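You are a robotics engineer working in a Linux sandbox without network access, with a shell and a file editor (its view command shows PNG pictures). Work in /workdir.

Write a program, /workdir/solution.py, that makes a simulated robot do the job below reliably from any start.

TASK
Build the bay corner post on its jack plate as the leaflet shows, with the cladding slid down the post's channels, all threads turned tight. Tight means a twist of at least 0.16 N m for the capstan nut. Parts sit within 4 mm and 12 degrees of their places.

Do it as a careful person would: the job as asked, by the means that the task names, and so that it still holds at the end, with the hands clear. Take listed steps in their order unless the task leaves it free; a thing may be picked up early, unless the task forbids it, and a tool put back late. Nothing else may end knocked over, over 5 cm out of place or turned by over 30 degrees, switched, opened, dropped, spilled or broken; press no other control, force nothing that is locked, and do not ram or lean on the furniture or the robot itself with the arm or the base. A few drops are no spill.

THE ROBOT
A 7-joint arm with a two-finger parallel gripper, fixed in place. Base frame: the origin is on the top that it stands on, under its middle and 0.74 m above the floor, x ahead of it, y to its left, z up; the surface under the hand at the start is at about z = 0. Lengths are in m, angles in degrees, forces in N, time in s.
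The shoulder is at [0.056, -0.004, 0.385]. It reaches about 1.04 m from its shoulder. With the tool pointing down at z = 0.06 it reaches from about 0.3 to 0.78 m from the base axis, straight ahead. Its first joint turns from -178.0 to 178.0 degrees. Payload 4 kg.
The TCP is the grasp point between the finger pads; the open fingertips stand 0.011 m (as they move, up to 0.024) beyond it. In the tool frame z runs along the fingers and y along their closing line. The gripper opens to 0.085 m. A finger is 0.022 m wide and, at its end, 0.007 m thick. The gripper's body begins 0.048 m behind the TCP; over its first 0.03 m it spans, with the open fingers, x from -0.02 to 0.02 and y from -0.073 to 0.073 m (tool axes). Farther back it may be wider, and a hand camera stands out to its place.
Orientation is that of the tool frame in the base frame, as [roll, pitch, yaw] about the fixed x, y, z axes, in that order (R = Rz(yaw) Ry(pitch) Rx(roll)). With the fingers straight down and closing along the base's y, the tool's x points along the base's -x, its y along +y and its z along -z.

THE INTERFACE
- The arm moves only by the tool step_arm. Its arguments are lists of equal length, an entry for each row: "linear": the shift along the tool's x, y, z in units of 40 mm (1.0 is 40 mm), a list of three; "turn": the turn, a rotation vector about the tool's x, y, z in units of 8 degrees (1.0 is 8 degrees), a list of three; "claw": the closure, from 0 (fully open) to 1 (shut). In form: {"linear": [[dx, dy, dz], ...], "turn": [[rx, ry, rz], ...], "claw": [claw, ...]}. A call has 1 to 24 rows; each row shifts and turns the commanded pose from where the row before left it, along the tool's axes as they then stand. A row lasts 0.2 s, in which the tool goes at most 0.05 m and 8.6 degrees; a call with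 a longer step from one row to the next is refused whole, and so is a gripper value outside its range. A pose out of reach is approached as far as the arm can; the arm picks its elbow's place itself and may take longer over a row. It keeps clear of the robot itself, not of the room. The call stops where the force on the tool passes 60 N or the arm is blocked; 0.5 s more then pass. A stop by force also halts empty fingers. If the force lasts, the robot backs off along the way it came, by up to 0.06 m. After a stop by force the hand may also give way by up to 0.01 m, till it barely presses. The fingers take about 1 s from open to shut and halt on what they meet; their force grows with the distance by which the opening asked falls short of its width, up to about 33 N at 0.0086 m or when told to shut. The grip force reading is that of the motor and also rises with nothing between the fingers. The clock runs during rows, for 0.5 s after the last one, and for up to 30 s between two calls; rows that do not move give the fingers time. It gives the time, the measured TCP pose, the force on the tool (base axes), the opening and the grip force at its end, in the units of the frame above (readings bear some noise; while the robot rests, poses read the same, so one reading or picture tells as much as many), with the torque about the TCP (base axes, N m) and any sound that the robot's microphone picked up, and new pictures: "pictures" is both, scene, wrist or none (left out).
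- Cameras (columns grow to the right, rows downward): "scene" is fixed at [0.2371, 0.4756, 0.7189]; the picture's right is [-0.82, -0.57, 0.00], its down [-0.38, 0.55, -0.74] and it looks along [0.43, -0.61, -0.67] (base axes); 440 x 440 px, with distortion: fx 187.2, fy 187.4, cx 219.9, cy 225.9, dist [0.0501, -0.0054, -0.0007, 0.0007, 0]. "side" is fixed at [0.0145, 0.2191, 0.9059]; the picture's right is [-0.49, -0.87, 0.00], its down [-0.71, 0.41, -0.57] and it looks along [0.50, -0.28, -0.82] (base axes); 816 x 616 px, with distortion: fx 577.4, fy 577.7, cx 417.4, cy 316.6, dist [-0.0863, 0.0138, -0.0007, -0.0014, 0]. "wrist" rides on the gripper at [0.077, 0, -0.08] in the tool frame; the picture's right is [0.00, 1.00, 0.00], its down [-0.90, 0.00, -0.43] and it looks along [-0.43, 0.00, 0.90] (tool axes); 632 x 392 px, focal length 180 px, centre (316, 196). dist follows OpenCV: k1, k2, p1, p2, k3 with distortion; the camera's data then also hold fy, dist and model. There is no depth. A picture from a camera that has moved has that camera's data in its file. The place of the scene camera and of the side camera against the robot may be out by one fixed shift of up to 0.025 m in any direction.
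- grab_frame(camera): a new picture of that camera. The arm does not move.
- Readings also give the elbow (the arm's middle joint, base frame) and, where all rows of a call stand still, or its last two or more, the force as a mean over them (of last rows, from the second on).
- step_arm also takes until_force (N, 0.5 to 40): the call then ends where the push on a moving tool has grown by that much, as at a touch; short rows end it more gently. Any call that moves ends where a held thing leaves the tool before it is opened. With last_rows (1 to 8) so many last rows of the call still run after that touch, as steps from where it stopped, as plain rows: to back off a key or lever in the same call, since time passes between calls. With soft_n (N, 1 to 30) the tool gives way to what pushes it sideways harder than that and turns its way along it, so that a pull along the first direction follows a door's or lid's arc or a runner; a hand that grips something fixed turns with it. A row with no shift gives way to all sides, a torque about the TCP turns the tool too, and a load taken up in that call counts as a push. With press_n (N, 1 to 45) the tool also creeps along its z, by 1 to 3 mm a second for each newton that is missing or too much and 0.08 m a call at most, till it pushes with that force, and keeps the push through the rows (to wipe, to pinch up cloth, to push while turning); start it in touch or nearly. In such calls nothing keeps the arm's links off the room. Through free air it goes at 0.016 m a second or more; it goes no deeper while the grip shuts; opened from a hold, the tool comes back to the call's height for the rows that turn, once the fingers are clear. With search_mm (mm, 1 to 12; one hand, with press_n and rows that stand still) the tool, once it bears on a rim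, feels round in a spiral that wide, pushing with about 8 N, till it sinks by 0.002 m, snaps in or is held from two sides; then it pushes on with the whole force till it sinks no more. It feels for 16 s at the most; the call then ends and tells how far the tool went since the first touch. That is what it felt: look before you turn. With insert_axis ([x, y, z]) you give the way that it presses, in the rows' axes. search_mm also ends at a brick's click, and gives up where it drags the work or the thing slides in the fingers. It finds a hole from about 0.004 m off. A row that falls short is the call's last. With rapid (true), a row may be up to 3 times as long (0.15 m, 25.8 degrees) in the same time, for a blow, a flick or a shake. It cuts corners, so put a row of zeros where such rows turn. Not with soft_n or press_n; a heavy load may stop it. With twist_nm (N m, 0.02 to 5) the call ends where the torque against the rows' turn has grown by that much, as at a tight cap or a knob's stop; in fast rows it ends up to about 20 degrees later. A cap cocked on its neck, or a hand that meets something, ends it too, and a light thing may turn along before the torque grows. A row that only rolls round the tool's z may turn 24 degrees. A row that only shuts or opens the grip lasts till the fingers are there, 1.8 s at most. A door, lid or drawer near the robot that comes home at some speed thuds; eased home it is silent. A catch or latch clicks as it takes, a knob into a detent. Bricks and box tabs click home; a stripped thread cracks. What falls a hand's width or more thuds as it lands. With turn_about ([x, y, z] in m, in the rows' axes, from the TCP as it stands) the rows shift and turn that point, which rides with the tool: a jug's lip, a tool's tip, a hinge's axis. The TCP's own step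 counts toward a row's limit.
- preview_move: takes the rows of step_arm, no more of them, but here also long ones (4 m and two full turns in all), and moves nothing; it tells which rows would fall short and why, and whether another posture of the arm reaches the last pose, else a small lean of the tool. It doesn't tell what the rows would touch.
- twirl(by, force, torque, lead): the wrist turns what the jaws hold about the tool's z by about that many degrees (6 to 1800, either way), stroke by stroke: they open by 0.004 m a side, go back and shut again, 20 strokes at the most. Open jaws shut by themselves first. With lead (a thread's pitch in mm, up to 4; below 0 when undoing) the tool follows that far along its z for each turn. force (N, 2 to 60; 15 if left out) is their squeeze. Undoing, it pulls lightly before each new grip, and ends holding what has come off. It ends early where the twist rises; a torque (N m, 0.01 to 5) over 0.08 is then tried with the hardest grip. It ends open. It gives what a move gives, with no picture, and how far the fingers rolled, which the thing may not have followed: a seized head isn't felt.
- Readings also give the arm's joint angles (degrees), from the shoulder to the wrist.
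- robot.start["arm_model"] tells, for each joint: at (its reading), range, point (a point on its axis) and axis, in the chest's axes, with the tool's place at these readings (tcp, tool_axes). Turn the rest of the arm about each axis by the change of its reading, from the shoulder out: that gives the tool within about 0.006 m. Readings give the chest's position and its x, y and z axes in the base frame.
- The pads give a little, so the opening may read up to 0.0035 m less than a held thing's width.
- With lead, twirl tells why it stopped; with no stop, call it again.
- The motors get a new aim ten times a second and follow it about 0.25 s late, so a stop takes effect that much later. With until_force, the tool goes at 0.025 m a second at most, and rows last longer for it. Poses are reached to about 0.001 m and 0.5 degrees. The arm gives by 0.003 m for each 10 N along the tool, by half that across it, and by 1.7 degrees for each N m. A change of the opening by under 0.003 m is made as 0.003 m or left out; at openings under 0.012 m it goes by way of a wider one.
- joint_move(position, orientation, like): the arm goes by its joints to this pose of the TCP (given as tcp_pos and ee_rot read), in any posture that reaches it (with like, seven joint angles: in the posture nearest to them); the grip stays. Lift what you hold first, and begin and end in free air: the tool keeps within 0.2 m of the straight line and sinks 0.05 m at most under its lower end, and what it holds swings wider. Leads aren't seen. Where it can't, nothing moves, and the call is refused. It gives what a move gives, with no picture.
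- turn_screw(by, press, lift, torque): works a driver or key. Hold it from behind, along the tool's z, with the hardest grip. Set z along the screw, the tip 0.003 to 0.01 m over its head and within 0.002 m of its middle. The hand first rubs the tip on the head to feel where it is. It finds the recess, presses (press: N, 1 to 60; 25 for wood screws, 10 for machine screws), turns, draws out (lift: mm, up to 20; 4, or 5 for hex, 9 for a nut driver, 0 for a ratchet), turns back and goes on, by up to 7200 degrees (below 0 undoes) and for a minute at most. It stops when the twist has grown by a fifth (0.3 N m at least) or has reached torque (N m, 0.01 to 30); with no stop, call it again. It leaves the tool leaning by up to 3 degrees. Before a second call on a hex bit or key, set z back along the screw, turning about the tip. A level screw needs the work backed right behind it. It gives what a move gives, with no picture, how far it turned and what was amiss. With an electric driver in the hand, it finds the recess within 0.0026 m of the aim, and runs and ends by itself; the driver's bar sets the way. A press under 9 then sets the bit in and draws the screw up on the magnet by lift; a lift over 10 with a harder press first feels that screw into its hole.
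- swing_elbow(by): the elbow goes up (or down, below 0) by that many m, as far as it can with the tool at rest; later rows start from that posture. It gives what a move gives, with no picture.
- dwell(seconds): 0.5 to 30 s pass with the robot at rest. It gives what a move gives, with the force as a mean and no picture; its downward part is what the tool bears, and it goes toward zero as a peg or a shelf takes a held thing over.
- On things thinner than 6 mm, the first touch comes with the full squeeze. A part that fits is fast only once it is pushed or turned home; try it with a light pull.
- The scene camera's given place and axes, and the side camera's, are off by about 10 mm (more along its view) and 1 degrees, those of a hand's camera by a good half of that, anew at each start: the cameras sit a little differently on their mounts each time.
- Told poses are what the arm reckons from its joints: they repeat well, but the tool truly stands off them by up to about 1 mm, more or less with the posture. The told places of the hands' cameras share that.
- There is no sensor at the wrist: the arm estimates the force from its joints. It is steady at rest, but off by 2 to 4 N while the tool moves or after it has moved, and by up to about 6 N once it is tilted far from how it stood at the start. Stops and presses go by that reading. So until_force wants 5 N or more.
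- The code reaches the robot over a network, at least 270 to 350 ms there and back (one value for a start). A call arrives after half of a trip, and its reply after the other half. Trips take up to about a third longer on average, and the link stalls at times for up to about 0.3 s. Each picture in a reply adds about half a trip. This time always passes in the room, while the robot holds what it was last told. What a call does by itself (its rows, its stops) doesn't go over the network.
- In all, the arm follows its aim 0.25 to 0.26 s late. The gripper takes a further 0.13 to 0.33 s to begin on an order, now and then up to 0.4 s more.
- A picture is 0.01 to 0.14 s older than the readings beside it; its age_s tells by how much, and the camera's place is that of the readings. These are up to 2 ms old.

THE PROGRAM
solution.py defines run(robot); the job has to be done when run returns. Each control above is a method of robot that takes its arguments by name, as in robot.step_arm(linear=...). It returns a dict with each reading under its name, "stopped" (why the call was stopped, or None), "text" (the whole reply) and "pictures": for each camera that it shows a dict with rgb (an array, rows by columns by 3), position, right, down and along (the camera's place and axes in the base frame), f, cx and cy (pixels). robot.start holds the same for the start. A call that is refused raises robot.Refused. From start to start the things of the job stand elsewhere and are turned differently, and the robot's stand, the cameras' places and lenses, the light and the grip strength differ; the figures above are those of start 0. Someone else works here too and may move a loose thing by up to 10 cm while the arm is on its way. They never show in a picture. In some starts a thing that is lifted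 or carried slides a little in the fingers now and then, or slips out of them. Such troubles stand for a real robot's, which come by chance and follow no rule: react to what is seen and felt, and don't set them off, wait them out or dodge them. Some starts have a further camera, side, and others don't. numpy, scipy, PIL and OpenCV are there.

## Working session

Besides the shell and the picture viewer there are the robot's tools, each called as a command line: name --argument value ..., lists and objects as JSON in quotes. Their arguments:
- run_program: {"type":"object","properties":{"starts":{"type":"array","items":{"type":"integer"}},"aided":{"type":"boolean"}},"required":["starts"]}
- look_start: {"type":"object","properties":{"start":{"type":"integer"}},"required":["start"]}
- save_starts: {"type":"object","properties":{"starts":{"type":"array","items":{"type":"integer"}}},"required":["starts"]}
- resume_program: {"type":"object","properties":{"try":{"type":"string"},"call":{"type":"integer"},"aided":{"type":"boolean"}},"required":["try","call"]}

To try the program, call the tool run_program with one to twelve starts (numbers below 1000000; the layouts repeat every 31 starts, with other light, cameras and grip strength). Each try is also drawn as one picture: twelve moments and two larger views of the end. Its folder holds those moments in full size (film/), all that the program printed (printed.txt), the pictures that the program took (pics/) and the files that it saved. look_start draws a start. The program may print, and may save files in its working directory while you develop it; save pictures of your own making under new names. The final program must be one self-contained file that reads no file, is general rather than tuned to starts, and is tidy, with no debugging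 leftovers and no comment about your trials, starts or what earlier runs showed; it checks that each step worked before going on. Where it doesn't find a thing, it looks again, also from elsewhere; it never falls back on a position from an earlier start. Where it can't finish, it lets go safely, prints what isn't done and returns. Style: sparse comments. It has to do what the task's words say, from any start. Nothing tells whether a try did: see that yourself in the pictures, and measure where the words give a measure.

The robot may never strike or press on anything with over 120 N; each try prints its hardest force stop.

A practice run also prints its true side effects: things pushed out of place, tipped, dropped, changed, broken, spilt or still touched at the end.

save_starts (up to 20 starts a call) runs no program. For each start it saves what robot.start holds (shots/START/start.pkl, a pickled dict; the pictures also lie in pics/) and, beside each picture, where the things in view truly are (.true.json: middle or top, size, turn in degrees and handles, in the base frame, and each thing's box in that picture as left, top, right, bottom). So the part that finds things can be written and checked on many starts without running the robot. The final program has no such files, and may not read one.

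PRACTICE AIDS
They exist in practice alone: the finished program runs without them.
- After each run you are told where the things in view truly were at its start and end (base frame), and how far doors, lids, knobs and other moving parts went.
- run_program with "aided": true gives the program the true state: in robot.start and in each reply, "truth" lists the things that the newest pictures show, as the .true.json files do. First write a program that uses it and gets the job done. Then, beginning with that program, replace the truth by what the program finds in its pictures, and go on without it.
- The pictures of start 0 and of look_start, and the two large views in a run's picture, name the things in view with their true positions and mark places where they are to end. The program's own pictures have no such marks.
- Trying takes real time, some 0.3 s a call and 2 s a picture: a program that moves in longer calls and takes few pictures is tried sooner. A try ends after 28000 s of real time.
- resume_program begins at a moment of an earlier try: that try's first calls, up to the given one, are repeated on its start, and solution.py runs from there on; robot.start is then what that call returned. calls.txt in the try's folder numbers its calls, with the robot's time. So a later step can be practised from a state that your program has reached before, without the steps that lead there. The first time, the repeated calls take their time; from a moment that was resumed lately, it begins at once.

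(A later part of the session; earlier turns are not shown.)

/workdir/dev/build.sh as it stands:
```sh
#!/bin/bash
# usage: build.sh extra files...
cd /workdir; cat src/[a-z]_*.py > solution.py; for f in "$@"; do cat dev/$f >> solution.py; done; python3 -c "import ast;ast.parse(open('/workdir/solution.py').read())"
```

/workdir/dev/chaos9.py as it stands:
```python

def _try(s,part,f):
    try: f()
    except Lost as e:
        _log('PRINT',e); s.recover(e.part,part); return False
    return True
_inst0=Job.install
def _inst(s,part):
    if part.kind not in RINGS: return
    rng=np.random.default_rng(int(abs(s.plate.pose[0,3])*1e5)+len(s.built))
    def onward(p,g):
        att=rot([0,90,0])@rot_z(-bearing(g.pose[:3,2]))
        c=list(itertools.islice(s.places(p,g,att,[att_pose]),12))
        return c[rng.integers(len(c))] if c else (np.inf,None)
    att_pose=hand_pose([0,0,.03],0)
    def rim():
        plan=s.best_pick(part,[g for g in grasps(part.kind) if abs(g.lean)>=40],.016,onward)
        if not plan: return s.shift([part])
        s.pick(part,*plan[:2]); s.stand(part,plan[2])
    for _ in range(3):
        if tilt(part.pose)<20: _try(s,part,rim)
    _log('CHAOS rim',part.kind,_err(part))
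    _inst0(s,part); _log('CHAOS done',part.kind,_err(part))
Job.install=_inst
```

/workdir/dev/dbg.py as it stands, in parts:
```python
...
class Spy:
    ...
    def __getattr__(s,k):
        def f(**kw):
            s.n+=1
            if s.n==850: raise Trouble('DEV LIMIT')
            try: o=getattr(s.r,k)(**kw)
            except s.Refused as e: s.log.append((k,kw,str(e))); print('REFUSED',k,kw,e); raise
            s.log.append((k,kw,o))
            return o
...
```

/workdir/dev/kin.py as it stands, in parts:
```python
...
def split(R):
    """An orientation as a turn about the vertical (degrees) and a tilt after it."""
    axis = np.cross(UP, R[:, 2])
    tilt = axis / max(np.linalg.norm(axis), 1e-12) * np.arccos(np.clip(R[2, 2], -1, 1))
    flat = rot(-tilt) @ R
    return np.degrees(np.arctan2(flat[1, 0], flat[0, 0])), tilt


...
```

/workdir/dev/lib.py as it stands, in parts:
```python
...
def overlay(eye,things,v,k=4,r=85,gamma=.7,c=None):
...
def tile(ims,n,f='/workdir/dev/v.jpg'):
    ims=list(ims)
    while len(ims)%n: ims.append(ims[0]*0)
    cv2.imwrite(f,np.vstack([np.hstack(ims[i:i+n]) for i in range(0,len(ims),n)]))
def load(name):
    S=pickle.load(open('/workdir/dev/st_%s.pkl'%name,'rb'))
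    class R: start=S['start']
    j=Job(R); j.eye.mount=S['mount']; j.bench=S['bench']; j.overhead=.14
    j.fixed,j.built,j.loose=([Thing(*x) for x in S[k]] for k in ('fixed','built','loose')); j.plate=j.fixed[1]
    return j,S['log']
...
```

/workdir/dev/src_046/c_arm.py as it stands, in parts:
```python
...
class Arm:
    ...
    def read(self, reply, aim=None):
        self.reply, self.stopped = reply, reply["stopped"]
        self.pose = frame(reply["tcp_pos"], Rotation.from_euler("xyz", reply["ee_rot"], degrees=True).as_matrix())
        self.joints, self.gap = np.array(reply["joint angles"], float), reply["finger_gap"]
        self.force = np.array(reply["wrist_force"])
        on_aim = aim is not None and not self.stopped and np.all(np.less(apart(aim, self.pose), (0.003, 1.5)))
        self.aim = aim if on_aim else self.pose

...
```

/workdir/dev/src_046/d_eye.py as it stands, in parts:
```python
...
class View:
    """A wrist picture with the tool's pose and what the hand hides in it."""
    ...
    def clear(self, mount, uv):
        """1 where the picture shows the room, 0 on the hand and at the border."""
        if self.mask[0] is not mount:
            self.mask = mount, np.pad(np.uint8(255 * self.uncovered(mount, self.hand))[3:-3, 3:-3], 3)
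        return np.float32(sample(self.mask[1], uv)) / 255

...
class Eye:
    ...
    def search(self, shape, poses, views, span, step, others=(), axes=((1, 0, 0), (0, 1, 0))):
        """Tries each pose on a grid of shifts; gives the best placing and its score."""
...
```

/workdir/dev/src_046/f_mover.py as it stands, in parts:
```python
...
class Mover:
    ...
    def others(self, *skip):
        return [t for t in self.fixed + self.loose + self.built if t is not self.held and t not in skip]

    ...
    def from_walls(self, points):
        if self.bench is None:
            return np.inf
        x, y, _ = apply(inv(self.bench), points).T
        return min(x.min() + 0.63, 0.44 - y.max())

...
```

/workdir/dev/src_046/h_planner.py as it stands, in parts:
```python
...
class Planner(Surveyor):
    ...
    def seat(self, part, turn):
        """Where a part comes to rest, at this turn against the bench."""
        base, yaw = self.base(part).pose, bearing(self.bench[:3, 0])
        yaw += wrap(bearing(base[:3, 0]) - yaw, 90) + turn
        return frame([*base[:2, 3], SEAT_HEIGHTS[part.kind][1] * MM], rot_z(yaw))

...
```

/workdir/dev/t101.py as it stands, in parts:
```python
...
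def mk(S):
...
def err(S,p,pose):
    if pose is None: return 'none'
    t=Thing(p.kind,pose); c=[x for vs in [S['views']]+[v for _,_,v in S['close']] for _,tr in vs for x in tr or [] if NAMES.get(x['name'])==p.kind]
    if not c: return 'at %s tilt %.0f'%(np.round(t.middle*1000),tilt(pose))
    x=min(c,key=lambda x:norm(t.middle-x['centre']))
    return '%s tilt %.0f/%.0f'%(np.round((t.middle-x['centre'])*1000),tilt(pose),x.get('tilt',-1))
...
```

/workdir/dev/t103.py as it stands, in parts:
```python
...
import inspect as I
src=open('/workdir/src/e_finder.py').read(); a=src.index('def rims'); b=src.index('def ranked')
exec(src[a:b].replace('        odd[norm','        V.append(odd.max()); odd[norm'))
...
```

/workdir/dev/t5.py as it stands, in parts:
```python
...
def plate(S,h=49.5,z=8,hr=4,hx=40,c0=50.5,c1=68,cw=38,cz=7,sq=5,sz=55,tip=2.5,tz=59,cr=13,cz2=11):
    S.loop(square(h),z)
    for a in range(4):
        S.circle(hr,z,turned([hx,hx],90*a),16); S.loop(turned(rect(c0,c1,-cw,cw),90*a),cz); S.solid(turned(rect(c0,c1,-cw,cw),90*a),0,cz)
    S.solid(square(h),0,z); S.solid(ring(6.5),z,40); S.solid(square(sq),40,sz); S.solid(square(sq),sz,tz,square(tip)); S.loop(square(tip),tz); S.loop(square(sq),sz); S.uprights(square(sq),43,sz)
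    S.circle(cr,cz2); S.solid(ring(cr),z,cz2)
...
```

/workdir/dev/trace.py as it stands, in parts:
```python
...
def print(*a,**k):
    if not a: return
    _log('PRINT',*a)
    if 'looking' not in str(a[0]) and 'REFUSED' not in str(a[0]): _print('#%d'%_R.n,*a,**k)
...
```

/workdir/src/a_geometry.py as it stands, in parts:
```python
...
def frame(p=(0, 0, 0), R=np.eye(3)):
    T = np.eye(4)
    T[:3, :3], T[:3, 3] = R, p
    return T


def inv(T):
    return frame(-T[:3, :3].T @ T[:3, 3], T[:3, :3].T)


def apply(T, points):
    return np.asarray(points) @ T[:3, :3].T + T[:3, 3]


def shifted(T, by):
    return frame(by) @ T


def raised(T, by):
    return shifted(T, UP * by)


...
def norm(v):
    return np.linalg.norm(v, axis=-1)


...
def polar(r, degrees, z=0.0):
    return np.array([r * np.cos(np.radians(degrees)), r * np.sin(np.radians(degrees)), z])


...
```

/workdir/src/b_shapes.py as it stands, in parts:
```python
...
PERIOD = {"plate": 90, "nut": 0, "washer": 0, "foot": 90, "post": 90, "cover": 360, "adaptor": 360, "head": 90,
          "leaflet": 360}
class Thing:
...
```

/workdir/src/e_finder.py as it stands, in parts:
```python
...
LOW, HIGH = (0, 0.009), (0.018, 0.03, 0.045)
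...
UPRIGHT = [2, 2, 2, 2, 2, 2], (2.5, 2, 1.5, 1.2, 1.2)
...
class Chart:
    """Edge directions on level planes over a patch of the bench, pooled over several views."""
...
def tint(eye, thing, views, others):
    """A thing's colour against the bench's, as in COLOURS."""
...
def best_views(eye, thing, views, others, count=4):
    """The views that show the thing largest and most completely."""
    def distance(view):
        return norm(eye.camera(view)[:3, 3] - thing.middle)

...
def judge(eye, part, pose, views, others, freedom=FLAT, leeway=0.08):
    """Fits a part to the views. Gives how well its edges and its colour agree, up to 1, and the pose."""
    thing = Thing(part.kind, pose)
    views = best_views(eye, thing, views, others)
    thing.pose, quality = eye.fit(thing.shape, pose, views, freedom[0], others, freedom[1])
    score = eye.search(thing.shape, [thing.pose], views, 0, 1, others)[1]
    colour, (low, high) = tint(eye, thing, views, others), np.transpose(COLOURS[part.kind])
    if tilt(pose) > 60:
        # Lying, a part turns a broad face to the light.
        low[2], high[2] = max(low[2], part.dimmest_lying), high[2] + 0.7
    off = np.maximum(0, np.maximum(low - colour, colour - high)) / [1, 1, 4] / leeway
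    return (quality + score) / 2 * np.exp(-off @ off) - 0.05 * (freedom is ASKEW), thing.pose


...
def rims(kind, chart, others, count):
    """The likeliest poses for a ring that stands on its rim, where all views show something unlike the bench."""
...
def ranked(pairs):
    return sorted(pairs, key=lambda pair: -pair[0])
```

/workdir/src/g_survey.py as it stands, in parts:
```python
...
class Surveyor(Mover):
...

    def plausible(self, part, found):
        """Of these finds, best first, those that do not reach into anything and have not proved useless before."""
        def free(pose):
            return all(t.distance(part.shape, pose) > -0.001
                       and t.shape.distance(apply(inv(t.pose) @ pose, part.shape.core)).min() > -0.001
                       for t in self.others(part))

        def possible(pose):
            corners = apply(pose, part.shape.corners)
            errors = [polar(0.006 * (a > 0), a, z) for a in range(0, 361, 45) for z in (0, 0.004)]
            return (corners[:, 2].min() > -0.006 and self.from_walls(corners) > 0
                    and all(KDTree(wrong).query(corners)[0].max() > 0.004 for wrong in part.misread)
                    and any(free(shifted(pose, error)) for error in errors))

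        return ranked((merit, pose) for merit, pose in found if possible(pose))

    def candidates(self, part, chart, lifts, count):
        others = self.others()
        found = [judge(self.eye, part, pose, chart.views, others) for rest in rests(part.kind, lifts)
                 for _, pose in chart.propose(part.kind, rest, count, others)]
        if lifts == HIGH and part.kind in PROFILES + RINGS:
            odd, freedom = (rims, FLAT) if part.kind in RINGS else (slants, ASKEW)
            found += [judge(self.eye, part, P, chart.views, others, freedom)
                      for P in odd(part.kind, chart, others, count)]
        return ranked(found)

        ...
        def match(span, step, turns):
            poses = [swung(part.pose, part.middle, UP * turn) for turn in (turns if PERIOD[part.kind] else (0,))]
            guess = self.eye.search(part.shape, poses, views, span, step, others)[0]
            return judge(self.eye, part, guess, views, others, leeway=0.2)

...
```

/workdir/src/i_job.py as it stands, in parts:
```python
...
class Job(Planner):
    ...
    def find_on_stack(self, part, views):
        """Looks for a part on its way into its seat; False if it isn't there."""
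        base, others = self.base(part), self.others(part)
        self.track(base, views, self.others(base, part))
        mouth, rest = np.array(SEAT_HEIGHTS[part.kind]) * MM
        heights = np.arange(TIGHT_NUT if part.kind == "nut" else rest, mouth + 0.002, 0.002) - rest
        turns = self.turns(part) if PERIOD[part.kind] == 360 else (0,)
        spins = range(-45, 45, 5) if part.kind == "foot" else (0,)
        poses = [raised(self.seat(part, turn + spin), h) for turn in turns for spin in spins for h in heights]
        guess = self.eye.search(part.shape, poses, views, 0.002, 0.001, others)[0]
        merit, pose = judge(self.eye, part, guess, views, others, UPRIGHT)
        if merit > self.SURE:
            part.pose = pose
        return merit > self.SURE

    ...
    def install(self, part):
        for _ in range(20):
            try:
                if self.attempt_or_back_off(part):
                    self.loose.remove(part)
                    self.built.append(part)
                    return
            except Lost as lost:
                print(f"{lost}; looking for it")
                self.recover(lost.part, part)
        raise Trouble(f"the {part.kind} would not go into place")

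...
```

```bash
cd /workdir; cat > dev/t104.py <<'E'
__name__='x'; exec(open('/workdir/dev/t101.py').read())
fs=sorted(glob.glob('/workdir/dev/refinds/048*.pkl'))+['/workdir/dev/refinds/046_start325_143.pkl']
fs=[f for f in fs if not any(k in f for k in('18_3','18_4','18_5','5_65','8_67'))]
for f in fs[int(sys.argv[1])::2]:
    S=pickle.load(open(f,'rb')); j,p,views=mk(S); j.loose.remove(p); oth=j.others(); out=[]
    for c,h,vs,n in [(p.middle,.27,views,2)]+[(q,.11,[View(*s) for s,_ in v],1) for q,d,v in S['close'] if v and d==.24]:
        ch=Chart(j.eye,vs,frame(c*[1,1,0]),h,h)
        for P in rims(p.kind,ch,oth,n):
            m,P=judge(j.eye,p,P,vs,oth); e=err(S,p,P); t=Thing(p.kind,P)
            true=e[0]=='[' and norm(np.array(e.split(']')[0][1:].split(),float)[:2])<20
            c3=tint(j.eye,t,best_views(j.eye,t,vs,oth),oth)
            if true or m>.3: out.append('%s%s%.2f b%.1f'%('*'*int(true)+'?'*(e[0]!='['),'FC'[n==1],m,c3[2]))
    print(f.split('start')[-1][:-4],p.kind,'; '.join(out),flush=True)
E
export OMP_NUM_THREADS=1 OPENBLAS_NUM_THREADS=1
python3 dev/t104.py 0 > /tmp/a1.txt 2>&1 & python3 dev/t104.py 1 > /tmp/b1.txt 2>&1; wait; sort /tmp/a1.txt /tmp/b1.txt
```

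```text
12_181 washer *F0.54 b-1.0
12_208 washer *F0.69 b-1.7; F0.33 b-0.7
12_231 washer *F0.67 b-1.7; *C0.55 b-1.0
12_60 nut *F0.41 b0.1; *C0.40 b-0.3; *C0.39 b-0.4; *C0.40 b-0.3
18_161 washer *F0.49 b-0.7; C0.48 b-0.3
18_196 washer *F0.77 b-2.0; F0.43 b-0.2; *C0.51 b-0.9
18_227 washer *F0.54 b-0.7; C0.44 b-0.3; *C0.52 b-0.8; C0.48 b0.0
18_273 washer *F0.80 b-2.0; F0.43 b-0.2; *C0.52 b-0.8
18_61 nut *F0.48 b-0.4; *C0.47 b-0.5
21_176 washer *F0.59 b-1.0; *C0.60 b-1.0
21_68 nut *F0.55 b-0.3; *C0.56 b-0.4
2_161 washer ?F0.52 b-0.9; ?F0.39 b-0.7
2_188 washer ?F0.74 b-1.3; ?C0.55 b-1.1
2_232 washer ?F0.49 b-0.8; ?F0.36 b-0.7
2_267 washer ?F0.57 b-1.2; ?C0.54 b-1.0
2_61 nut *F0.48 b-0.5; *C0.47 b-0.5
325_143 washer *F0.54 b-1.6
5_109 nut *F0.40 b-0.0; *C0.49 b0.1
5_229 washer *F0.50 b-0.8
5_263 washer *F0.69 b-1.7; *C0.46 b-0.8
8_112 nut *F0.43 b-0.6; *C0.36 b-0.7
8_214 washer *F0.49 b-0.9; *C0.51 b-1.0
```

```bash
cd /workdir; python3 - <<'E'
def sub(f,a,b):
    s=open('src/'+f).read(); assert s.count(a)==1,(f,a,s.count(a)); open('src/'+f,'w').write(s.replace(a,b))
sub('e_finder.py','''        # Lying, a part turns a broad face to the light.
        low[2], high[2] = max(low[2], part.dimmest_lying), high[2] + 0.7
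''','''        # A fallen part turns a broad face to the light; the washer on its rim turns both away.
        low[2], high[2] = max(low[2], part.dimmest_lying), -0.6 if part.kind == "washer" else high[2] + 0.7
''')
s=open('src/g_survey.py').read(); a=s.index('    def plausible'); b=s.index('    def candidates')
open('src/g_survey.py','w').write(s[:a]+'''    def plausible(self, part, found):
        """Of these finds, best first, those that neither float nor reach into anything, nor proved useless before."""
        errors = [polar(0.006 * (a > 0), a, z) for a in range(0, 361, 45) for z in (0, 0.004)]

        def free(pose):
            core = apply(pose, part.shape.core)
            return all(min(t.distance(part.shape, pose), t.shape.distance(apply(inv(t.pose), core)).min()) > -0.001
                       for t in self.others(part))

        def possible(pose):
            corners = apply(pose, part.shape.corners)
            lowest = corners[:, 2].min()
            return (lowest > -0.006 and (lowest < 0.006 or not free(raised(pose, -0.008)))
                    and self.from_walls(corners) > 0 and any(free(shifted(pose, error)) for error in errors)
                    and all(KDTree(wrong).query(corners)[0].max() > 0.004 for wrong in part.misread))

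        return ranked((merit, pose) for merit, pose in found if possible(pose))

'''+s[b:])
E
awk 'length>120' src/*.py
export OMP_NUM_THREADS=1 OPENBLAS_NUM_THREADS=1
(python3 dev/t101.py 0 > /tmp/a1.txt 2>&1 & python3 dev/t101.py 1 > /tmp/b1.txt 2>&1; wait); echo done
```

```text
Still running in the background as job /tmp/bash_jobs.1000/9b4c8fb34866 (pid 30919).
```

```bash
cat > /workdir/dev/sum101.py <<'E'
import re,numpy as np
ok=0; ms=[]
for l in sorted(open('/tmp/a1.txt').readlines()+open('/tmp/b1.txt').readlines()):
    n=l.split('| now')[-1].strip(); m=re.match(r'\[(.*?)\] tilt (\d+)/(\d+)',n)
    if m and np.abs(np.array(m[1].split(),float)).max()<=2 and min(abs(int(m[2])-int(m[3])),abs(180-int(m[2])-int(m[3])))<4: ok+=1
    else: print(l.split('|')[0],n)
print(ok,'good')
E
python3 /workdir/dev/sum101.py
```

```text
046 325_143 washer  none [0. 0.] 3s
048 12_181 washer  none [0. 0.] 2s
048 12_208 washer  none [0. 0. 0.] 2s
048 12_60 nut  [-4.  1.  6.] tilt 92/90 [0.36 0.39] 24s
048 18_161 washer  none [0.03 0.  ] 11s
048 18_345 washer  none [0.11 0.13 0.   0.  ] 20s
048 18_411 washer  none [0.   0.14 0.  ] 20s
048 18_480 washer  none [0.13 0.15 0.  ] 18s
048 2_161 washer  none [0.32 0.   0.   0.33] 16s
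048 2_188 washer  at [ 483. -339.   18.] tilt 90 [0.55 0.35] 17s
048 2_232 washer  none [0.36 0.   0.   0.32] 16s
048 2_267 washer  at [ 479. -282.   18.] tilt 90 [0.54] 10s
048 5_229 washer  none [0. 0.] 3s
74 good
```

```bash
cd /workdir; cat dev/chaos.py; dev/build.sh dbg.py trace.py chaos9.py
```

```text
_rng=None; _done=set()
def _drop(s,how):
    _log('CHAOS',s.held.kind,how,_rel(s,s.arm.pose@s.grip))
    s.arm.open_to(s.width+0.02); s.arm.follow([raised(s.arm.aim,.0)]*3); s.arm.follow([raised(s.arm.aim,.02),raised(s.arm.aim,.04)]); s.arm.open_to(0); s.check_move()
_ins=Job.insert
def _ins2(s,part,turn):
    global _rng
    if _rng is None: _rng=np.random.default_rng(int(abs(s.plate.pose[0,3])*1e7))
    if id(part) not in _done:
        _done.add(id(part)); u=_rng.random()
        mouth, rest = np.array(SEAT_HEIGHTS[part.kind]) * MM
        T=raised(s.seat(part, turn), mouth + 0.025 - rest) @ inv(s.grip)
        if u<.45:
            up,end,down=s.route(T); s.go(*up[1:]); q=s.arm.joints+(end-s.arm.joints)*_rng.uniform(.2,.85)
            P=raised(s.kin.forward(q)[0],.015); s.travel(P); s.go(P@frame(R=rot([_rng.uniform(-12,12),_rng.uniform(-25,25),0])))
            _drop(s,'travel')
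        elif u<.6:
            s.travel(T); s.align(part,turn,np.zeros(3)); s.lower(raised(s.arm.aim,-.004-_rng.uniform(.3,.8)*(mouth-rest)),8,.005); _drop(s,'inside')
    return _ins(s,part,turn)
Job.insert=_ins2
```

run_program --starts '[18,12,2]' --aided true

```text
start 18: the program ran to its end; ended at 836 s after 224 calls; force stops 0; side effects: none; picture: runs/049_start18/film.png
truly, at the start (base frame, m): thrust washer middle [0.51, 0.168, 0.004], turned 87.0 degrees; post foot middle [0.368, 0.377, 0.015], turned -136.0 degrees; corner post middle [0.261, 0.656, 0.055], turned -48.0 degrees; frame adaptor middle [0.399, 0.215, 0.055], turned 20.0 degrees; frame adaptor middle [0.451, -0.133, 0.055], turned -26.0 degrees; corner cover middle [0.227, 0.513, 0.055], turned -44.0 degrees; post head middle [0.328, -0.166, 0.02], turned 18.0 degrees; capstan nut middle [0.179, 0.064, 0.009], turned 61.0 degrees; jack plate middle [0.31, 0.2, 0.03], turned -90.0 degrees; leaflet middle [0.666, 0.169, 0.133], turned -88.0 degrees
truly, at the end (base frame, m): thrust washer middle [0.31, 0.201, 0.036], turned -143.0 degrees; post foot middle [0.368, 0.377, 0.015], turned -136.0 degrees; corner post middle [0.261, 0.656, 0.055], turned -48.0 degrees; frame adaptor middle [0.399, 0.215, 0.055], turned 20.0 degrees; frame adaptor middle [0.451, -0.133, 0.055], turned -26.0 degrees; corner cover middle [0.227, 0.513, 0.055], turned -44.0 degrees; post head middle [0.328, -0.166, 0.02], turned 18.0 degrees; capstan nut middle [0.31, 0.2, 0.023], turned 72.0 degrees; jack plate middle [0.31, 0.2, 0.03], turned -91.0 degrees; leaflet middle [0.666, 0.169, 0.133], turned -88.0 degrees
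#222 The post is built.

start 12: the program ran to its end; ended at 761 s after 221 calls; force stops 0; side effects: none; picture: runs/049_start12/film.png
truly, at the start (base frame, m): thrust washer middle [0.7, 0.008, 0.004], turned 127.0 degrees; post foot middle [0.393, 0.348, 0.015], turned 48.0 degrees; corner post middle [0.057, 0.32, 0.055], turned -45.0 degrees; frame adaptor middle [0.517, 0.154, 0.055], turned -121.0 degrees; frame adaptor middle [0.708, 0.461, 0.055], turned -176.0 degrees; corner cover middle [0.16, 0.188, 0.055], turned -46.0 degrees; post head middle [0.719, 0.265, 0.02], turned -161.0 degrees; capstan nut middle [0.505, 0.265, 0.009], turned -175.0 degrees; leaflet middle [0.368, 0.537, 0.133], turned 2.0 degrees; jack plate middle [0.4, 0.21, 0.03], turned 0.0 degrees
truly, at the end (base frame, m): thrust washer middle [0.399, 0.21, 0.036], turned -83.0 degrees; post foot middle [0.393, 0.348, 0.015], turned 48.0 degrees; corner post middle [0.057, 0.32, 0.055], turned -45.0 degrees; frame adaptor middle [0.517, 0.154, 0.055], turned -121.0 degrees; frame adaptor middle [0.708, 0.461, 0.055], turned -176.0 degrees; corner cover middle [0.16, 0.188, 0.055], turned -46.0 degrees; post head middle [0.719, 0.265, 0.02], turned -161.0 degrees; capstan nut middle [0.4, 0.21, 0.023], turned 120.0 degrees; jack plate middle [0.4, 0.21, 0.03], turned -1.0 degrees; leaflet middle [0.368, 0.537, 0.133], turned 2.0 degrees
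#219 The post is built.

start 2: the program ran to its end; ended at 1048 s after 317 calls; force stops 0; side effects: none; picture: runs/049_start2/film.png
truly, at the start (base frame, m): thrust washer middle [0.602, -0.11, 0.004], turned 166.0 degrees; post foot middle [0.36, 0.062, 0.015], turned 45.0 degrees; corner post middle [0.438, 0.213, 0.055], turned 8.0 degrees; frame adaptor middle [0.548, 0.112, 0.055], turned 32.0 degrees; frame adaptor middle [0.471, -0.192, 0.055], turned 58.0 degrees; corner cover middle [0.332, 0.234, 0.055], turned 43.0 degrees; post head middle [0.697, -0.315, 0.02], turned 52.0 degrees; capstan nut middle [0.892, -0.166, 0.009], turned 91.0 degrees; jack plate middle [0.502, -0.064, 0.03], turned -45.0 degrees; leaflet middle [0.729, 0.151, 0.133], turned -42.0 degrees
truly, at the end (base frame, m): thrust washer middle [0.503, -0.063, 0.036], turned 134.0 degrees; post foot middle [0.36, 0.062, 0.015], turned 45.0 degrees; corner post middle [0.438, 0.213, 0.055], turned 8.0 degrees; frame adaptor middle [0.548, 0.112, 0.055], turned 32.0 degrees; frame adaptor middle [0.471, -0.192, 0.055], turned 58.0 degrees; corner cover middle [0.332, 0.234, 0.055], turned 43.0 degrees; post head middle [0.697, -0.315, 0.02], turned 52.0 degrees; capstan nut middle [0.502, -0.064, 0.023], turned -41.0 degrees; jack plate middle [0.502, -0.064, 0.03], turned -46.0 degrees; leaflet middle [0.729, 0.151, 0.133], turned -42.0 degrees
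#315 The post is built.
```

```bash
cd /workdir; for s in 18 12 2; do grep -E "PRINT" runs/049_start$s/dbg.txt | sed 's/PRINT the //; s/; looking for it//' | tr '\n' ';'; echo; done; sed -i 's/q=s.arm.joints+(end-s.arm.joints)/q=s.arm.joints+(end[-1]-s.arm.joints)/' dev/chaos.py; sed -i 's/s.n==850/s.n==1100/' dev/dbg.py; dev/build.sh dbg.py trace.py chaos.py; cp -r src dev/src_050
```

```text
nut was not set down upright;washer was not set down upright;PRINT The post is built.;
PRINT REFUSED joint_move {'position': [0.510906034149504, -0.01571177500632929, 0.2315818773712504], 'orientation': [-179.7860255142437, -49.91394276485554, 59.66788400874536], 'like': [-33.596195101750766, 38.543520725598086, -7.05326177504199e-16, 115.68712174460555, 112.8981930383444, -55.99015704537829, -31.74476523107603]} it found no way there; nothing moved;nut was not set down upright;washer was not set down upright;PRINT The post is built.;
nut was not set down upright;nut slipped out of the fingers;nut slipped out of the fingers;washer slipped out of the fingers;washer was not set down upright;washer slipped out of the fingers;PRINT The post is built.;
```

run_program --starts '[3,7,10,13,16,20,25,29]' --aided true

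```text
start 3: the program ran to its end; ended at 1656 s after 575 calls; force stops 0; side effects: none; picture: runs/050_start3/film.png
truly, at the start (base frame, m): thrust washer middle [0.38, 0.066, 0.004], turned -4.0 degrees; post foot middle [0.381, 0.335, 0.015], turned 79.0 degrees; corner post middle [0.374, 0.594, 0.055], turned -83.0 degrees; frame adaptor middle [0.453, 0.081, 0.055], turned -93.0 degrees; frame adaptor middle [0.447, -0.129, 0.055], turned -121.0 degrees; corner cover middle [0.125, 0.424, 0.055], turned -79.0 degrees; post head middle [0.327, -0.127, 0.02], turned 92.0 degrees; capstan nut middle [0.175, -0.092, 0.009], turned 28.0 degrees; jack plate middle [0.31, 0.2, 0.03], turned -90.0 degrees; leaflet middle [0.625, 0.22, 0.133], turned -88.0 degrees
truly, at the end (base frame, m): thrust washer middle [0.31, 0.2, 0.036], turned 142.0 degrees; post foot middle [0.31, 0.2, 0.055], turned 0.0 degrees; corner post middle [0.31, 0.2, 0.101], turned -180.0 degrees; frame adaptor middle [0.309, 0.168, 0.101], turned -90.0 degrees; frame adaptor middle [0.342, 0.201, 0.101], turned 0.0 degrees; corner cover middle [0.305, 0.205, 0.101], turned 90.0 degrees; post head middle [0.31, 0.199, 0.158], turned -90.0 degrees; capstan nut middle [0.31, 0.2, 0.023], turned -33.0 degrees; jack plate middle [0.31, 0.2, 0.03], turned -91.0 degrees; leaflet middle [0.627, 0.221, 0.133], turned -87.0 degrees
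#573 The post is built.

start 7: the program ran to its end; ended at 2057 s after 705 calls; force stops 0; side effects: bay head was dropped, not set down; bay adaptor0 was dropped, not set down; bay foot was dropped, not set down; bay cover was dropped, not set down; bay post was dropped, not set down; picture: runs/050_start7/film.png
truly, at the start (base frame, m): thrust washer middle [0.55, -0.129, 0.004], turned 33.0 degrees; post foot middle [0.65, 0.199, 0.015], turned 24.0 degrees; corner post middle [0.756, 0.381, 0.055], turned -98.0 degrees; frame adaptor middle [0.437, 0.046, 0.055], turned -43.0 degrees; frame adaptor middle [0.397, -0.174, 0.055], turned 16.0 degrees; corner cover middle [0.466, 0.257, 0.055], turned -39.0 degrees; post head middle [0.489, -0.054, 0.02], turned -152.0 degrees; capstan nut middle [0.748, 0.089, 0.009], turned -141.0 degrees
truly, at the end (base frame, m): thrust washer middle [0.538, 0.099, 0.036], turned 32.0 degrees; post foot middle [0.538, 0.099, 0.055], turned 46.0 degrees; corner post middle [0.539, 0.099, 0.101], turned 136.0 degrees; frame adaptor middle [0.517, 0.076, 0.101], turned -133.0 degrees; frame adaptor middle [0.561, 0.077, 0.101], turned -44.0 degrees; corner cover middle [0.538, 0.107, 0.101], turned 46.0 degrees; post head middle [0.54, 0.099, 0.158], turned 136.0 degrees; capstan nut middle [0.537, 0.099, 0.023], turned -143.0 degrees; jack plate middle [0.537, 0.099, 0.03], turned -136.0 degrees; leaflet middle [0.793, -0.096, 0.133], turned -134.0 degrees
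#703 The post is built.

start 10: the program ran to its end; ended at 2113 s after 707 calls; force stops 0; side effects: bay cover was dropped, not set down; bay foot was dropped, not set down; bay adaptor1 was dropped, not set down; picture: runs/050_start10/film.png
truly, at the start (base frame, m): thrust washer middle [0.622, -0.061, 0.004], turned -125.0 degrees; post foot middle [0.505, 0.163, 0.015], turned -141.0 degrees; corner post middle [0.307, 0.342, 0.055], turned -12.0 degrees; frame adaptor middle [0.648, 0.023, 0.055], turned -24.0 degrees; frame adaptor middle [0.533, 0.03, 0.055], turned -110.0 degrees; corner cover middle [0.336, 0.106, 0.055], turned -37.0 degrees; post head middle [0.746, -0.224, 0.02], turned -20.0 degrees; capstan nut middle [0.483, -0.073, 0.009], turned 62.0 degrees; jack plate middle [0.431, 0.007, 0.03], turned -45.0 degrees
truly, at the end (base frame, m): thrust washer middle [0.432, 0.007, 0.036], turned -134.0 degrees; post foot middle [0.431, 0.007, 0.055], turned -132.0 degrees; corner post middle [0.432, 0.007, 0.101], turned 48.0 degrees; frame adaptor middle [0.454, 0.03, 0.101], turned 48.0 degrees; frame adaptor middle [0.456, -0.015, 0.101], turned -42.0 degrees; corner cover middle [0.424, 0.006, 0.101], turned 138.0 degrees; post head middle [0.433, 0.007, 0.158], turned -42.0 degrees; capstan nut middle [0.431, 0.007, 0.023], turned 137.0 degrees; jack plate middle [0.431, 0.007, 0.03], turned -45.0 degrees; leaflet middle [0.709, 0.215, 0.133], turned -43.0 degrees
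#705 The post is built.

start 13: the program ran to its end; ended at 1412 s after 512 calls; force stops 0; side effects: bay head was dropped, not set down; bay adaptor1 was dropped, not set down; bay nut was dropped, not set down; bay adaptor0 was dropped, not set down; picture: runs/050_start13/film.png
truly, at the start (base frame, m): thrust washer middle [0.661, -0.146, 0.004], turned 104.0 degrees; post foot middle [0.232, 0.272, 0.015], turned -56.0 degrees; corner post middle [0.047, 0.34, 0.055], turned -174.0 degrees; frame adaptor middle [0.325, 0.062, 0.055], turned -21.0 degrees; frame adaptor middle [0.465, 0.136, 0.055], turned -37.0 degrees; corner cover middle [0.375, 0.311, 0.055], turned -149.0 degrees; post head middle [0.489, -0.12, 0.02], turned -166.0 degrees; capstan nut middle [0.515, 0.077, 0.009], turned 66.0 degrees
truly, at the end (base frame, m): thrust washer middle [0.29, 0.149, 0.036], turned 157.0 degrees; post foot middle [0.29, 0.148, 0.055], turned -135.0 degrees; corner post middle [0.29, 0.148, 0.101], turned 136.0 degrees; frame adaptor middle [0.312, 0.126, 0.101], turned -45.0 degrees; frame adaptor middle [0.313, 0.171, 0.101], turned 44.0 degrees; corner cover middle [0.282, 0.148, 0.101], turned 135.0 degrees; post head middle [0.29, 0.149, 0.158], turned 136.0 degrees; capstan nut middle [0.29, 0.148, 0.023], turned 159.0 degrees; jack plate middle [0.29, 0.148, 0.03], turned -46.0 degrees; leaflet middle [0.516, 0.417, 0.133], turned -46.0 degrees
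#510 The post is built.

start 16: the program ran to its end; ended at 2772 s after 838 calls; force stops 0; side effects: bay adaptor0 was dropped, not set down; bay cover was dropped, not set down; bay foot was dropped, not set down; picture: runs/050_start16/film.png
truly, at the start (base frame, m): thrust washer middle [0.567, 0.149, 0.004], turned 171.0 degrees; post foot middle [0.495, 0.291, 0.015], turned 60.0 degrees; corner post middle [0.728, 0.107, 0.055], turned 176.0 degrees; frame adaptor middle [0.501, -0.122, 0.055], turned -92.0 degrees; frame adaptor middle [0.44, -0.247, 0.055], turned 20.0 degrees; corner cover middle [0.689, 0.002, 0.055], turned 97.0 degrees; post head middle [0.328, -0.021, 0.02], turned -173.0 degrees; capstan nut middle [0.616, 0.108, 0.009], turned 50.0 degrees; leaflet middle [0.717, -0.209, 0.133], turned -136.0 degrees; jack plate middle [0.502, 0.064, 0.03], turned -135.0 degrees
truly, at the end (base frame, m): thrust washer middle [0.503, 0.064, 0.036], turned 173.0 degrees; post foot middle [0.502, 0.064, 0.055], turned 44.0 degrees; corner post middle [0.502, 0.064, 0.101], turned 134.0 degrees; frame adaptor middle [0.479, 0.042, 0.101], turned -137.0 degrees; frame adaptor middle [0.524, 0.04, 0.101], turned -46.0 degrees; corner cover middle [0.503, 0.071, 0.101], turned 44.0 degrees; post head middle [0.487, 0.03, 0.176], turned -126.0 degrees; capstan nut middle [0.502, 0.064, 0.023], turned -100.0 degrees; leaflet middle [0.717, -0.209, 0.133], turned -136.0 degrees; jack plate middle [0.502, 0.064, 0.03], turned -135.0 degrees
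#836 Stopped: not found: head. Not fitted: head

start 20: the program ran to its end; ended at 1890 s after 854 calls; force stops 0; side effects: bay post was dropped, not set down; bay adaptor1 was dropped, not set down; bay adaptor0 was dropped, not set down; bay cover was dropped, not set down; bay nut was dropped, not set down; picture: runs/050_start20/film.png
truly, at the start (base frame, m): thrust washer middle [0.262, 0.188, 0.004], turned -173.0 degrees; post foot middle [0.709, 0.404, 0.015], turned -60.0 degrees; corner post middle [0.604, 0.471, 0.055], turned 56.0 degrees; frame adaptor middle [0.439, 0.198, 0.055], turned -123.0 degrees; frame adaptor middle [0.28, 0.344, 0.055], turned -108.0 degrees; corner cover middle [0.572, 0.175, 0.055], turned 171.0 degrees; post head middle [0.302, -0.131, 0.02], turned -167.0 degrees; capstan nut middle [0.504, 0.112, 0.009], turned 84.0 degrees; leaflet middle [0.796, 0.116, 0.133], turned -132.0 degrees; jack plate middle [0.502, 0.276, 0.03], turned -135.0 degrees
truly, at the end (base frame, m): thrust washer middle [0.501, 0.276, 0.036], turned -171.0 degrees; post foot middle [0.502, 0.276, 0.055], turned -43.0 degrees; corner post middle [0.502, 0.276, 0.101], turned 47.0 degrees; frame adaptor middle [0.526, 0.254, 0.101], turned 137.0 degrees; frame adaptor middle [0.48, 0.252, 0.101], turned -135.0 degrees; corner cover middle [0.501, 0.283, 0.101], turned 47.0 degrees; post head middle [0.502, 0.276, 0.158], turned -133.0 degrees; capstan nut middle [0.502, 0.276, 0.023], turned -59.0 degrees; jack plate middle [0.502, 0.276, 0.03], turned -135.0 degrees; leaflet middle [0.796, 0.116, 0.133], turned -132.0 degrees
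#852 The post is built.

start 25: the program ran to its end; ended at 2562 s after 854 calls; force stops 0; side effects: bay foot was dropped, not set down; bay cover was dropped, not set down; bay adaptor0 was dropped, not set down; bay head was dropped, not set down; bay adaptor1 was dropped, not set down; bay washer was dropped, not set down; picture: runs/050_start25/film.png
truly, at the start (base frame, m): thrust washer middle [0.661, -0.017, 0.004], turned 140.0 degrees; post foot middle [0.635, 0.198, 0.015], turned -9.0 degrees; corner post middle [0.751, 0.236, 0.055], turned 72.0 degrees; frame adaptor middle [0.339, -0.086, 0.055], turned 63.0 degrees; frame adaptor middle [0.578, -0.069, 0.055], turned 134.0 degrees; corner cover middle [0.678, 0.076, 0.055], turned 117.0 degrees; post head middle [0.285, -0.163, 0.02], turned 97.0 degrees; capstan nut middle [0.512, -0.232, 0.009], turned 17.0 degrees; jack plate middle [0.502, 0.064, 0.03], turned -135.0 degrees
truly, at the end (base frame, m): thrust washer middle [0.503, 0.064, 0.036], turned 159.0 degrees; post foot middle [0.502, 0.064, 0.055], turned 48.0 degrees; corner post middle [0.503, 0.064, 0.101], turned 138.0 degrees; frame adaptor middle [0.527, 0.043, 0.101], turned -42.0 degrees; frame adaptor middle [0.481, 0.041, 0.101], turned -132.0 degrees; corner cover middle [0.502, 0.071, 0.101], turned 137.0 degrees; post head middle [0.503, 0.064, 0.158], turned -132.0 degrees; capstan nut middle [0.502, 0.064, 0.023], turned 44.0 degrees; jack plate middle [0.502, 0.064, 0.03], turned -136.0 degrees; leaflet middle [0.833, -0.116, 0.133], turned -134.0 degrees
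#852 The post is built.

start 29: the program ran to its end; ended at 1791 s after 479 calls; force stops 0; side effects: bay washer was dropped, not set down; bay nut was dropped, not set down; bay cover was dropped, not set down; picture: runs/050_start29/film.png
truly, at the start (base frame, m): thrust washer middle [0.649, -0.226, 0.004], turned 125.0 degrees; post foot middle [0.179, 0.115, 0.015], turned -70.0 degrees; corner post middle [0.305, 0.241, 0.055], turned 4.0 degrees; frame adaptor middle [0.602, 0.053, 0.055], turned 132.0 degrees; frame adaptor middle [0.716, -0.04, 0.055], turned -139.0 degrees; corner cover middle [0.463, 0.157, 0.055], turned 23.0 degrees; post head middle [0.497, -0.082, 0.02], turned -85.0 degrees; capstan nut middle [0.617, -0.141, 0.009], turned -56.0 degrees
truly, at the end (base frame, m): thrust washer middle [0.36, 0.079, 0.036], turned 84.0 degrees; post foot middle [0.36, 0.078, 0.055], turned -134.0 degrees; corner post middle [0.359, 0.078, 0.101], turned 46.0 degrees; frame adaptor middle [0.619, 0.062, 0.055], turned 122.0 degrees; frame adaptor middle [0.718, -0.048, 0.055], turned -132.0 degrees; corner cover middle [0.048, 0.246, 0.032], turned 99.0 degrees; post head middle [0.497, -0.082, 0.02], turned -85.0 degrees; capstan nut middle [0.361, 0.078, 0.023], turned -44.0 degrees; jack plate middle [0.361, 0.078, 0.03], turned -45.0 degrees; leaflet middle [0.607, 0.329, 0.133], turned -42.0 degrees
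#477 Stopped: not found: cover. Not fitted: cover, adaptor, adaptor, head
```

```bash
cd /workdir; grep -E "CHAOS|PRINT|inspect|find_on" runs/050_start16/dbg.txt | tail -9 | cut -c1-170; echo; grep -E "CHAOS|PRINT|inspect|candid" runs/050_start29/dbg.txt | sed -n '/CHAOS cover/,$p' | cut -c1-150 | head -14; echo; grep -E "cover" runs/050_start25/dbg.txt | grep -E "CHAOS|PRINT|inspect|plan_.*lean" | cut -c1-150; grep -c "seems to lie" runs/050_*/dbg.txt | tr '\n' ' '
```

```text
#649 inspect adaptor 0.87 [  10.5  -236.55  -20.65] tilt [-57.07   5.05] yaw 24.72 ERR [0.2 0.3 0.2] tilt 90/90
CHAOS head travel [ 29.08   9.84 197.3 ] tilt [  7.62 -15.62] yaw 82.03
PRINT the head slipped out of the fingers; looking for it
#745 find_on_stack head False m0.17 [ 28.98   9.39 237.17] tilt [  7.41 -15.58] yaw 82.08 ERR [-4.7  9.1 80.1] tilt 18/2
#767 inspect head 0.07 [135.31 267.84  16.51] tilt [ -0.62 -32.03] yaw -91.12 ERR [ 100.9 -242.8 -143. ] tilt 34/2
#790 inspect head 0.07 [158.95 245.83  59.55] tilt [-4.65 31.7 ] yaw -81.65 ERR [  85.2 -258.6 -132.9] tilt 146/2
#813 inspect head 0.06 [131.7  267.89  16.81] tilt [ -0.21 -32.04] yaw -90.38 ERR [ 103.4 -240.4 -142.7] tilt 34/2
#836 inspect head 0.06 [154.89 244.83  50.54] tilt [-2.45 31.95] yaw -85.62 ERR [  86.9 -255.6 -141.9] tilt 146/2
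PRINT Stopped: not found: head. Not fitted: head

CHAOS cover travel [ 34.57  41.35 199.51] tilt [-6.6   3.29] yaw 139.98
PRINT the cover slipped out of the fingers; looking for it
#321 candidates cover (0, 0.009) [0.62 0.31 0.23 0.22] [-21.16 137.44  38.35] tilt [13.64 55.65] yaw -165.60
#332 candidates cover (0, 0.009) [0.62 0.39 0.38 0.38] [-21.31 136.95  37.68] tilt [13.78 55.61] yaw -177.18
#332 candidates cover (0.018, 0.03, 0.045) [0.57 0.37 0.26 0.24] [  5.16 243.74  37.68] tilt [-13.74 -55.62] yaw 166.12
#332 inspect cover 0.62 [-21.31 136.95  37.68] tilt [13.78 55.61] yaw -177.18 ERR [-1.4  0.1  0.4] tilt 90/90
PRINT the cover slipped out of the fingers; looking for it
#360 candidates cover (0, 0.009) [0.58 0.35 0.27 0.1 ] [-368.87 -149.41   37.65] tilt [34.04 46.09] yaw -143.78
#368 candidates cover (0, 0.009) [0.66 0.34 0.33 0.25] [-368.45 -149.26   37.63] tilt [33.84 46.24] yaw 20.77
#368 candidates cover (0.018, 0.03, 0.045) [0.63 0.25 0.24 0.2 ] [-303.47  -60.47   37.84] tilt [-33.85 -46.23] yaw 143.79
#368 inspect cover 0.24 [-369.27 -140.96   55.62] tilt [32.47 47.2 ] yaw 112.03 ERR [ 4.7  8.1 18.4] tilt 90/90
#368 candidates cover (0.018, 0.03, 0.045) [0.24 0.23 0.2  0.16] [-369.45 -128.32   55.59] tilt [32.98 46.85] yaw 136.28
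#376 candidates cover (0, 0.009) [0.62 0.34 0.18 0.16] [-368.55 -148.98   38.03] tilt [33.86 46.22] yaw 83.25
#376 candidates cover (0.018, 0.03, 0.045) [0.57 0.27 0.23 0.21] [-303.59  -60.27   38.39] tilt [-33.85 -46.22] yaw 143.78

#93 inspect cover 0.73 [-129.82  188.35   -0.76] tilt [ 0.   -0.02] yaw -108.81 ERR [ 0.3  0.2 -0.8] tilt 0/0
#343 plan_seating cover lean 0 w 64 play 16 goal 180
CHAOS cover travel [-99.17 146.64 181.5 ] tilt [-2.76 -7.9 ] yaw -132.36
PRINT the cover slipped out of the fingers; looking for it
#399 inspect cover 0.63 [226.12  45.13  36.9 ] tilt [-37.69  43.16] yaw -133.83 ERR [-0.3  0.7 -0.4] tilt 90/90
#399 plan_shifting cover lean 70 w 10 play 16 goal [ -77.97 -189.1    37.5 ] tilt [ 40.49 -40.54] yaw -135.03
PRINT the cover was not set down upright; looking for it
#436 inspect cover 0.61 [  -0.97 -267.06   37.17] tilt [-40.5   40.53] yaw -136.38 ERR [ 0.   0.7 -0.1] tilt 90/90
#436 plan_shifting cover lean 59 w 10 play 16 goal [ -48.51 -236.49    0.  ] tilt [0. 0.] yaw -5.03
#459 plan_seating cover lean 0 w 64 play 16 goal 180
runs/050_start10/dbg.txt:0 runs/050_start13/dbg.txt:0 runs/050_start16/dbg.txt:0 runs/050_start20/dbg.txt:0 runs/050_start25/dbg.txt:0 runs/050_start29/dbg.txt:0 runs/050_start3/dbg.txt:0 runs/050_start7/dbg.txt:0 
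```

```bash
cd /workdir; python3 - <<'E'
def sub(f,a,b):
    s=open('src/'+f).read(); assert s.count(a)==1,(f,a,s.count(a)); open('src/'+f,'w').write(s.replace(a,b))
sub('i_job.py','''        guess = self.eye.search(part.shape, poses, views, 0.002, 0.001, others)[0]
        merit, pose = judge(self.eye, part, guess, views, others, UPRIGHT)
''','''        perches = [raised(self.seat(part, turn), mouth - rest) for turn in range(0, PERIOD[part.kind] or 1, 5)]
        guesses = [self.eye.search(part.shape, poses, views, 0.002, 0.001, others)[0],
                   self.eye.search(part.shape, perches, views, 0.044, 0.002, others)[0]]
        merit, pose = ranked(judge(self.eye, part, guess, views, others, UPRIGHT) for guess in guesses)[0]
''')
sub('i_job.py','"""Looks for a part on its way into its seat; False','"""Looks for a part on its way into its seat or perched on top of it; False')
E
export OMP_NUM_THREADS=1 OPENBLAS_NUM_THREADS=1
(python3 dev/t100.py 050_start29 050_start3 050_start7 050_start13 > /tmp/a2.txt 2>&1 & python3 dev/t100.py 050_start16 050_start10 050_start20 050_start25 > /tmp/b2.txt 2>&1; wait); echo done
```

```text
Still running in the background as job /tmp/bash_jobs.1000/69a82b820a24 (pid 31600).
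```

```bash
cd /workdir; cat > dev/t105.py <<'E'
__name__='x'; exec(open('/workdir/dev/t101.py').read())
S=pickle.load(open('/workdir/dev/refinds/050_start29_360.pkl','rb')); j,p,views=mk(S); j.loose.remove(p)
ch=Chart(j.eye,views,frame(p.middle*[1,1,0]),.27,.27)
m,P=j.candidates(p,ch,LOW,2)[0]; print(m,err(S,p,P),Thing('cover',P).corners.min(0),Thing('cover',P).corners.max(0))
for t in j.others(): print(t.kind,'%.1f %.1f'%(t.distance(p.shape,P)*1000,1000*t.shape.distance(apply(inv(t.pose)@P,p.shape.core)).min()),end='; ')
im=[overlay(j.eye,[Thing('cover',P)],v,k=2,r=90) for v in views[:4]]; tile(im,4,'/workdir/v.jpg')
E
python3 dev/t105.py
```

```text
0.5801862138493237 [-1.  0.  0.] tilt 90/90 [-0.01  0.21  0.  ] [0.11 0.29 0.06]
stand -10.2 -1.5; plate 201.8 230.4; leaflet 237.3 292.0; head 428.1 298.5; adaptor 598.4 624.2; adaptor 466.0 410.2; nut 261.1 286.7; washer 263.8 288.7; foot 224.9 207.6; post 226.6 270.4; 
```

View /workdir/v.jpg

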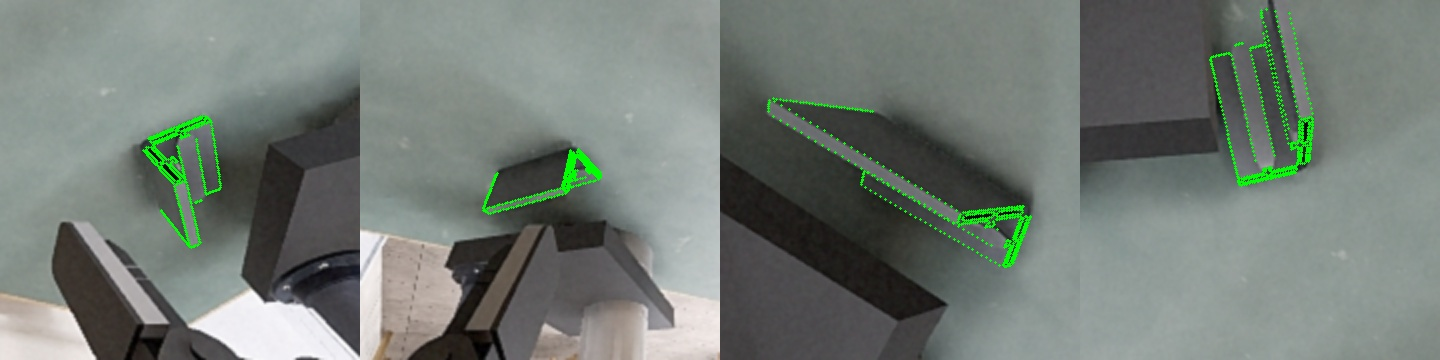

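```bash
cd /workdir; python3 - <<'E'
def sub(f,a,b):
    s=open('src/'+f).read(); assert s.count(a)==1,(f,a,s.count(a)); open('src/'+f,'w').write(s.replace(a,b))
sub('g_survey.py','''            return all(min(t.distance(part.shape, pose), t.shape.distance(apply(inv(t.pose), core)).min()) > -0.001
                       for t in self.others(part))
''','''            return all(min(t.distance(part.shape, pose), t.shape.distance(apply(inv(t.pose), core)).min())
                       > (-0.02 if t.kind == "stand" else -0.001) for t in self.others(part))
''')
E
cat > dev/t106.py <<'E'
__name__='x'; exec(open('/workdir/dev/t101.py').read())
_j=judge; M=[]
def judge(*a,**k): r=_j(*a,**k); M.append(r[0]); return r
out=[]
for f in sorted(glob.glob('/workdir/dev/refinds/*.pkl'))[int(sys.argv[1])::2]:
    S=pickle.load(open(f,'rb')); j,p,views=mk(S)
    if norm((p.middle-j.plate.middle)[:2])>.2 or not views: continue
    M.clear(); t0=time.time()
    try: r=j.find_on_stack(p,views)
    except StopIteration: continue
    out.append('%s %.2f'%(p.kind[:2],M[-1]))
    if r: print(f.split('/')[-1],p.kind,np.array(M),err(S,p,p.pose),'%.0fs'%(time.time()-t0))
print(*out,sep='; ')
E
while pgrep -f t100.py >/dev/null; do sleep 10; done; export OMP_NUM_THREADS=1 OPENBLAS_NUM_THREADS=1
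python3 dev/t106.py 0 > /tmp/a3.txt 2>&1 & python3 dev/t106.py 1 > /tmp/b3.txt 2>&1; wait; cat /tmp/a3.txt /tmp/b3.txt
```

```text
nu 0.00; ad 0.28; ad 0.23; fo 0.00; wa 0.01; fo 0.00; ad 0.10; co 0.07; ad 0.14; nu 0.00; ad 0.16; ad 0.27; ad 0.20; wa 0.02; wa 0.02; wa 0.02; wa 0.02; wa 0.06; wa 0.02; nu 0.00; wa 0.00; co 0.16; ad 0.15; nu 0.02; ad 0.22; he 0.01; co 0.07; co 0.36; co 0.06; wa 0.00; co 0.01; ad 0.13; wa 0.02; co 0.23; ad 0.15; ad 0.28; he 0.01; fo 0.00; ad 0.43; co 0.13; ad 0.28; he 0.02
050_start16_745.pkl head [0.17 0.67] [-1.  0. -0.] tilt 2/2 2s
nu 0.20; ad 0.23; nu 0.00; ad 0.10; nu 0.01; wa 0.00; nu 0.00; co 0.11; wa 0.00; ad 0.08; ad 0.16; wa 0.00; fo 0.00; ad 0.15; ad 0.31; nu 0.02; wa 0.03; wa 0.02; wa 0.02; fo 0.00; nu 0.01; fo 0.00; ad 0.10; he 0.67; po 0.07; ad 0.15; nu 0.01; fo 0.00; wa 0.00; co 0.18; nu 0.01; fo 0.00; fo 0.00; fo 0.00
```

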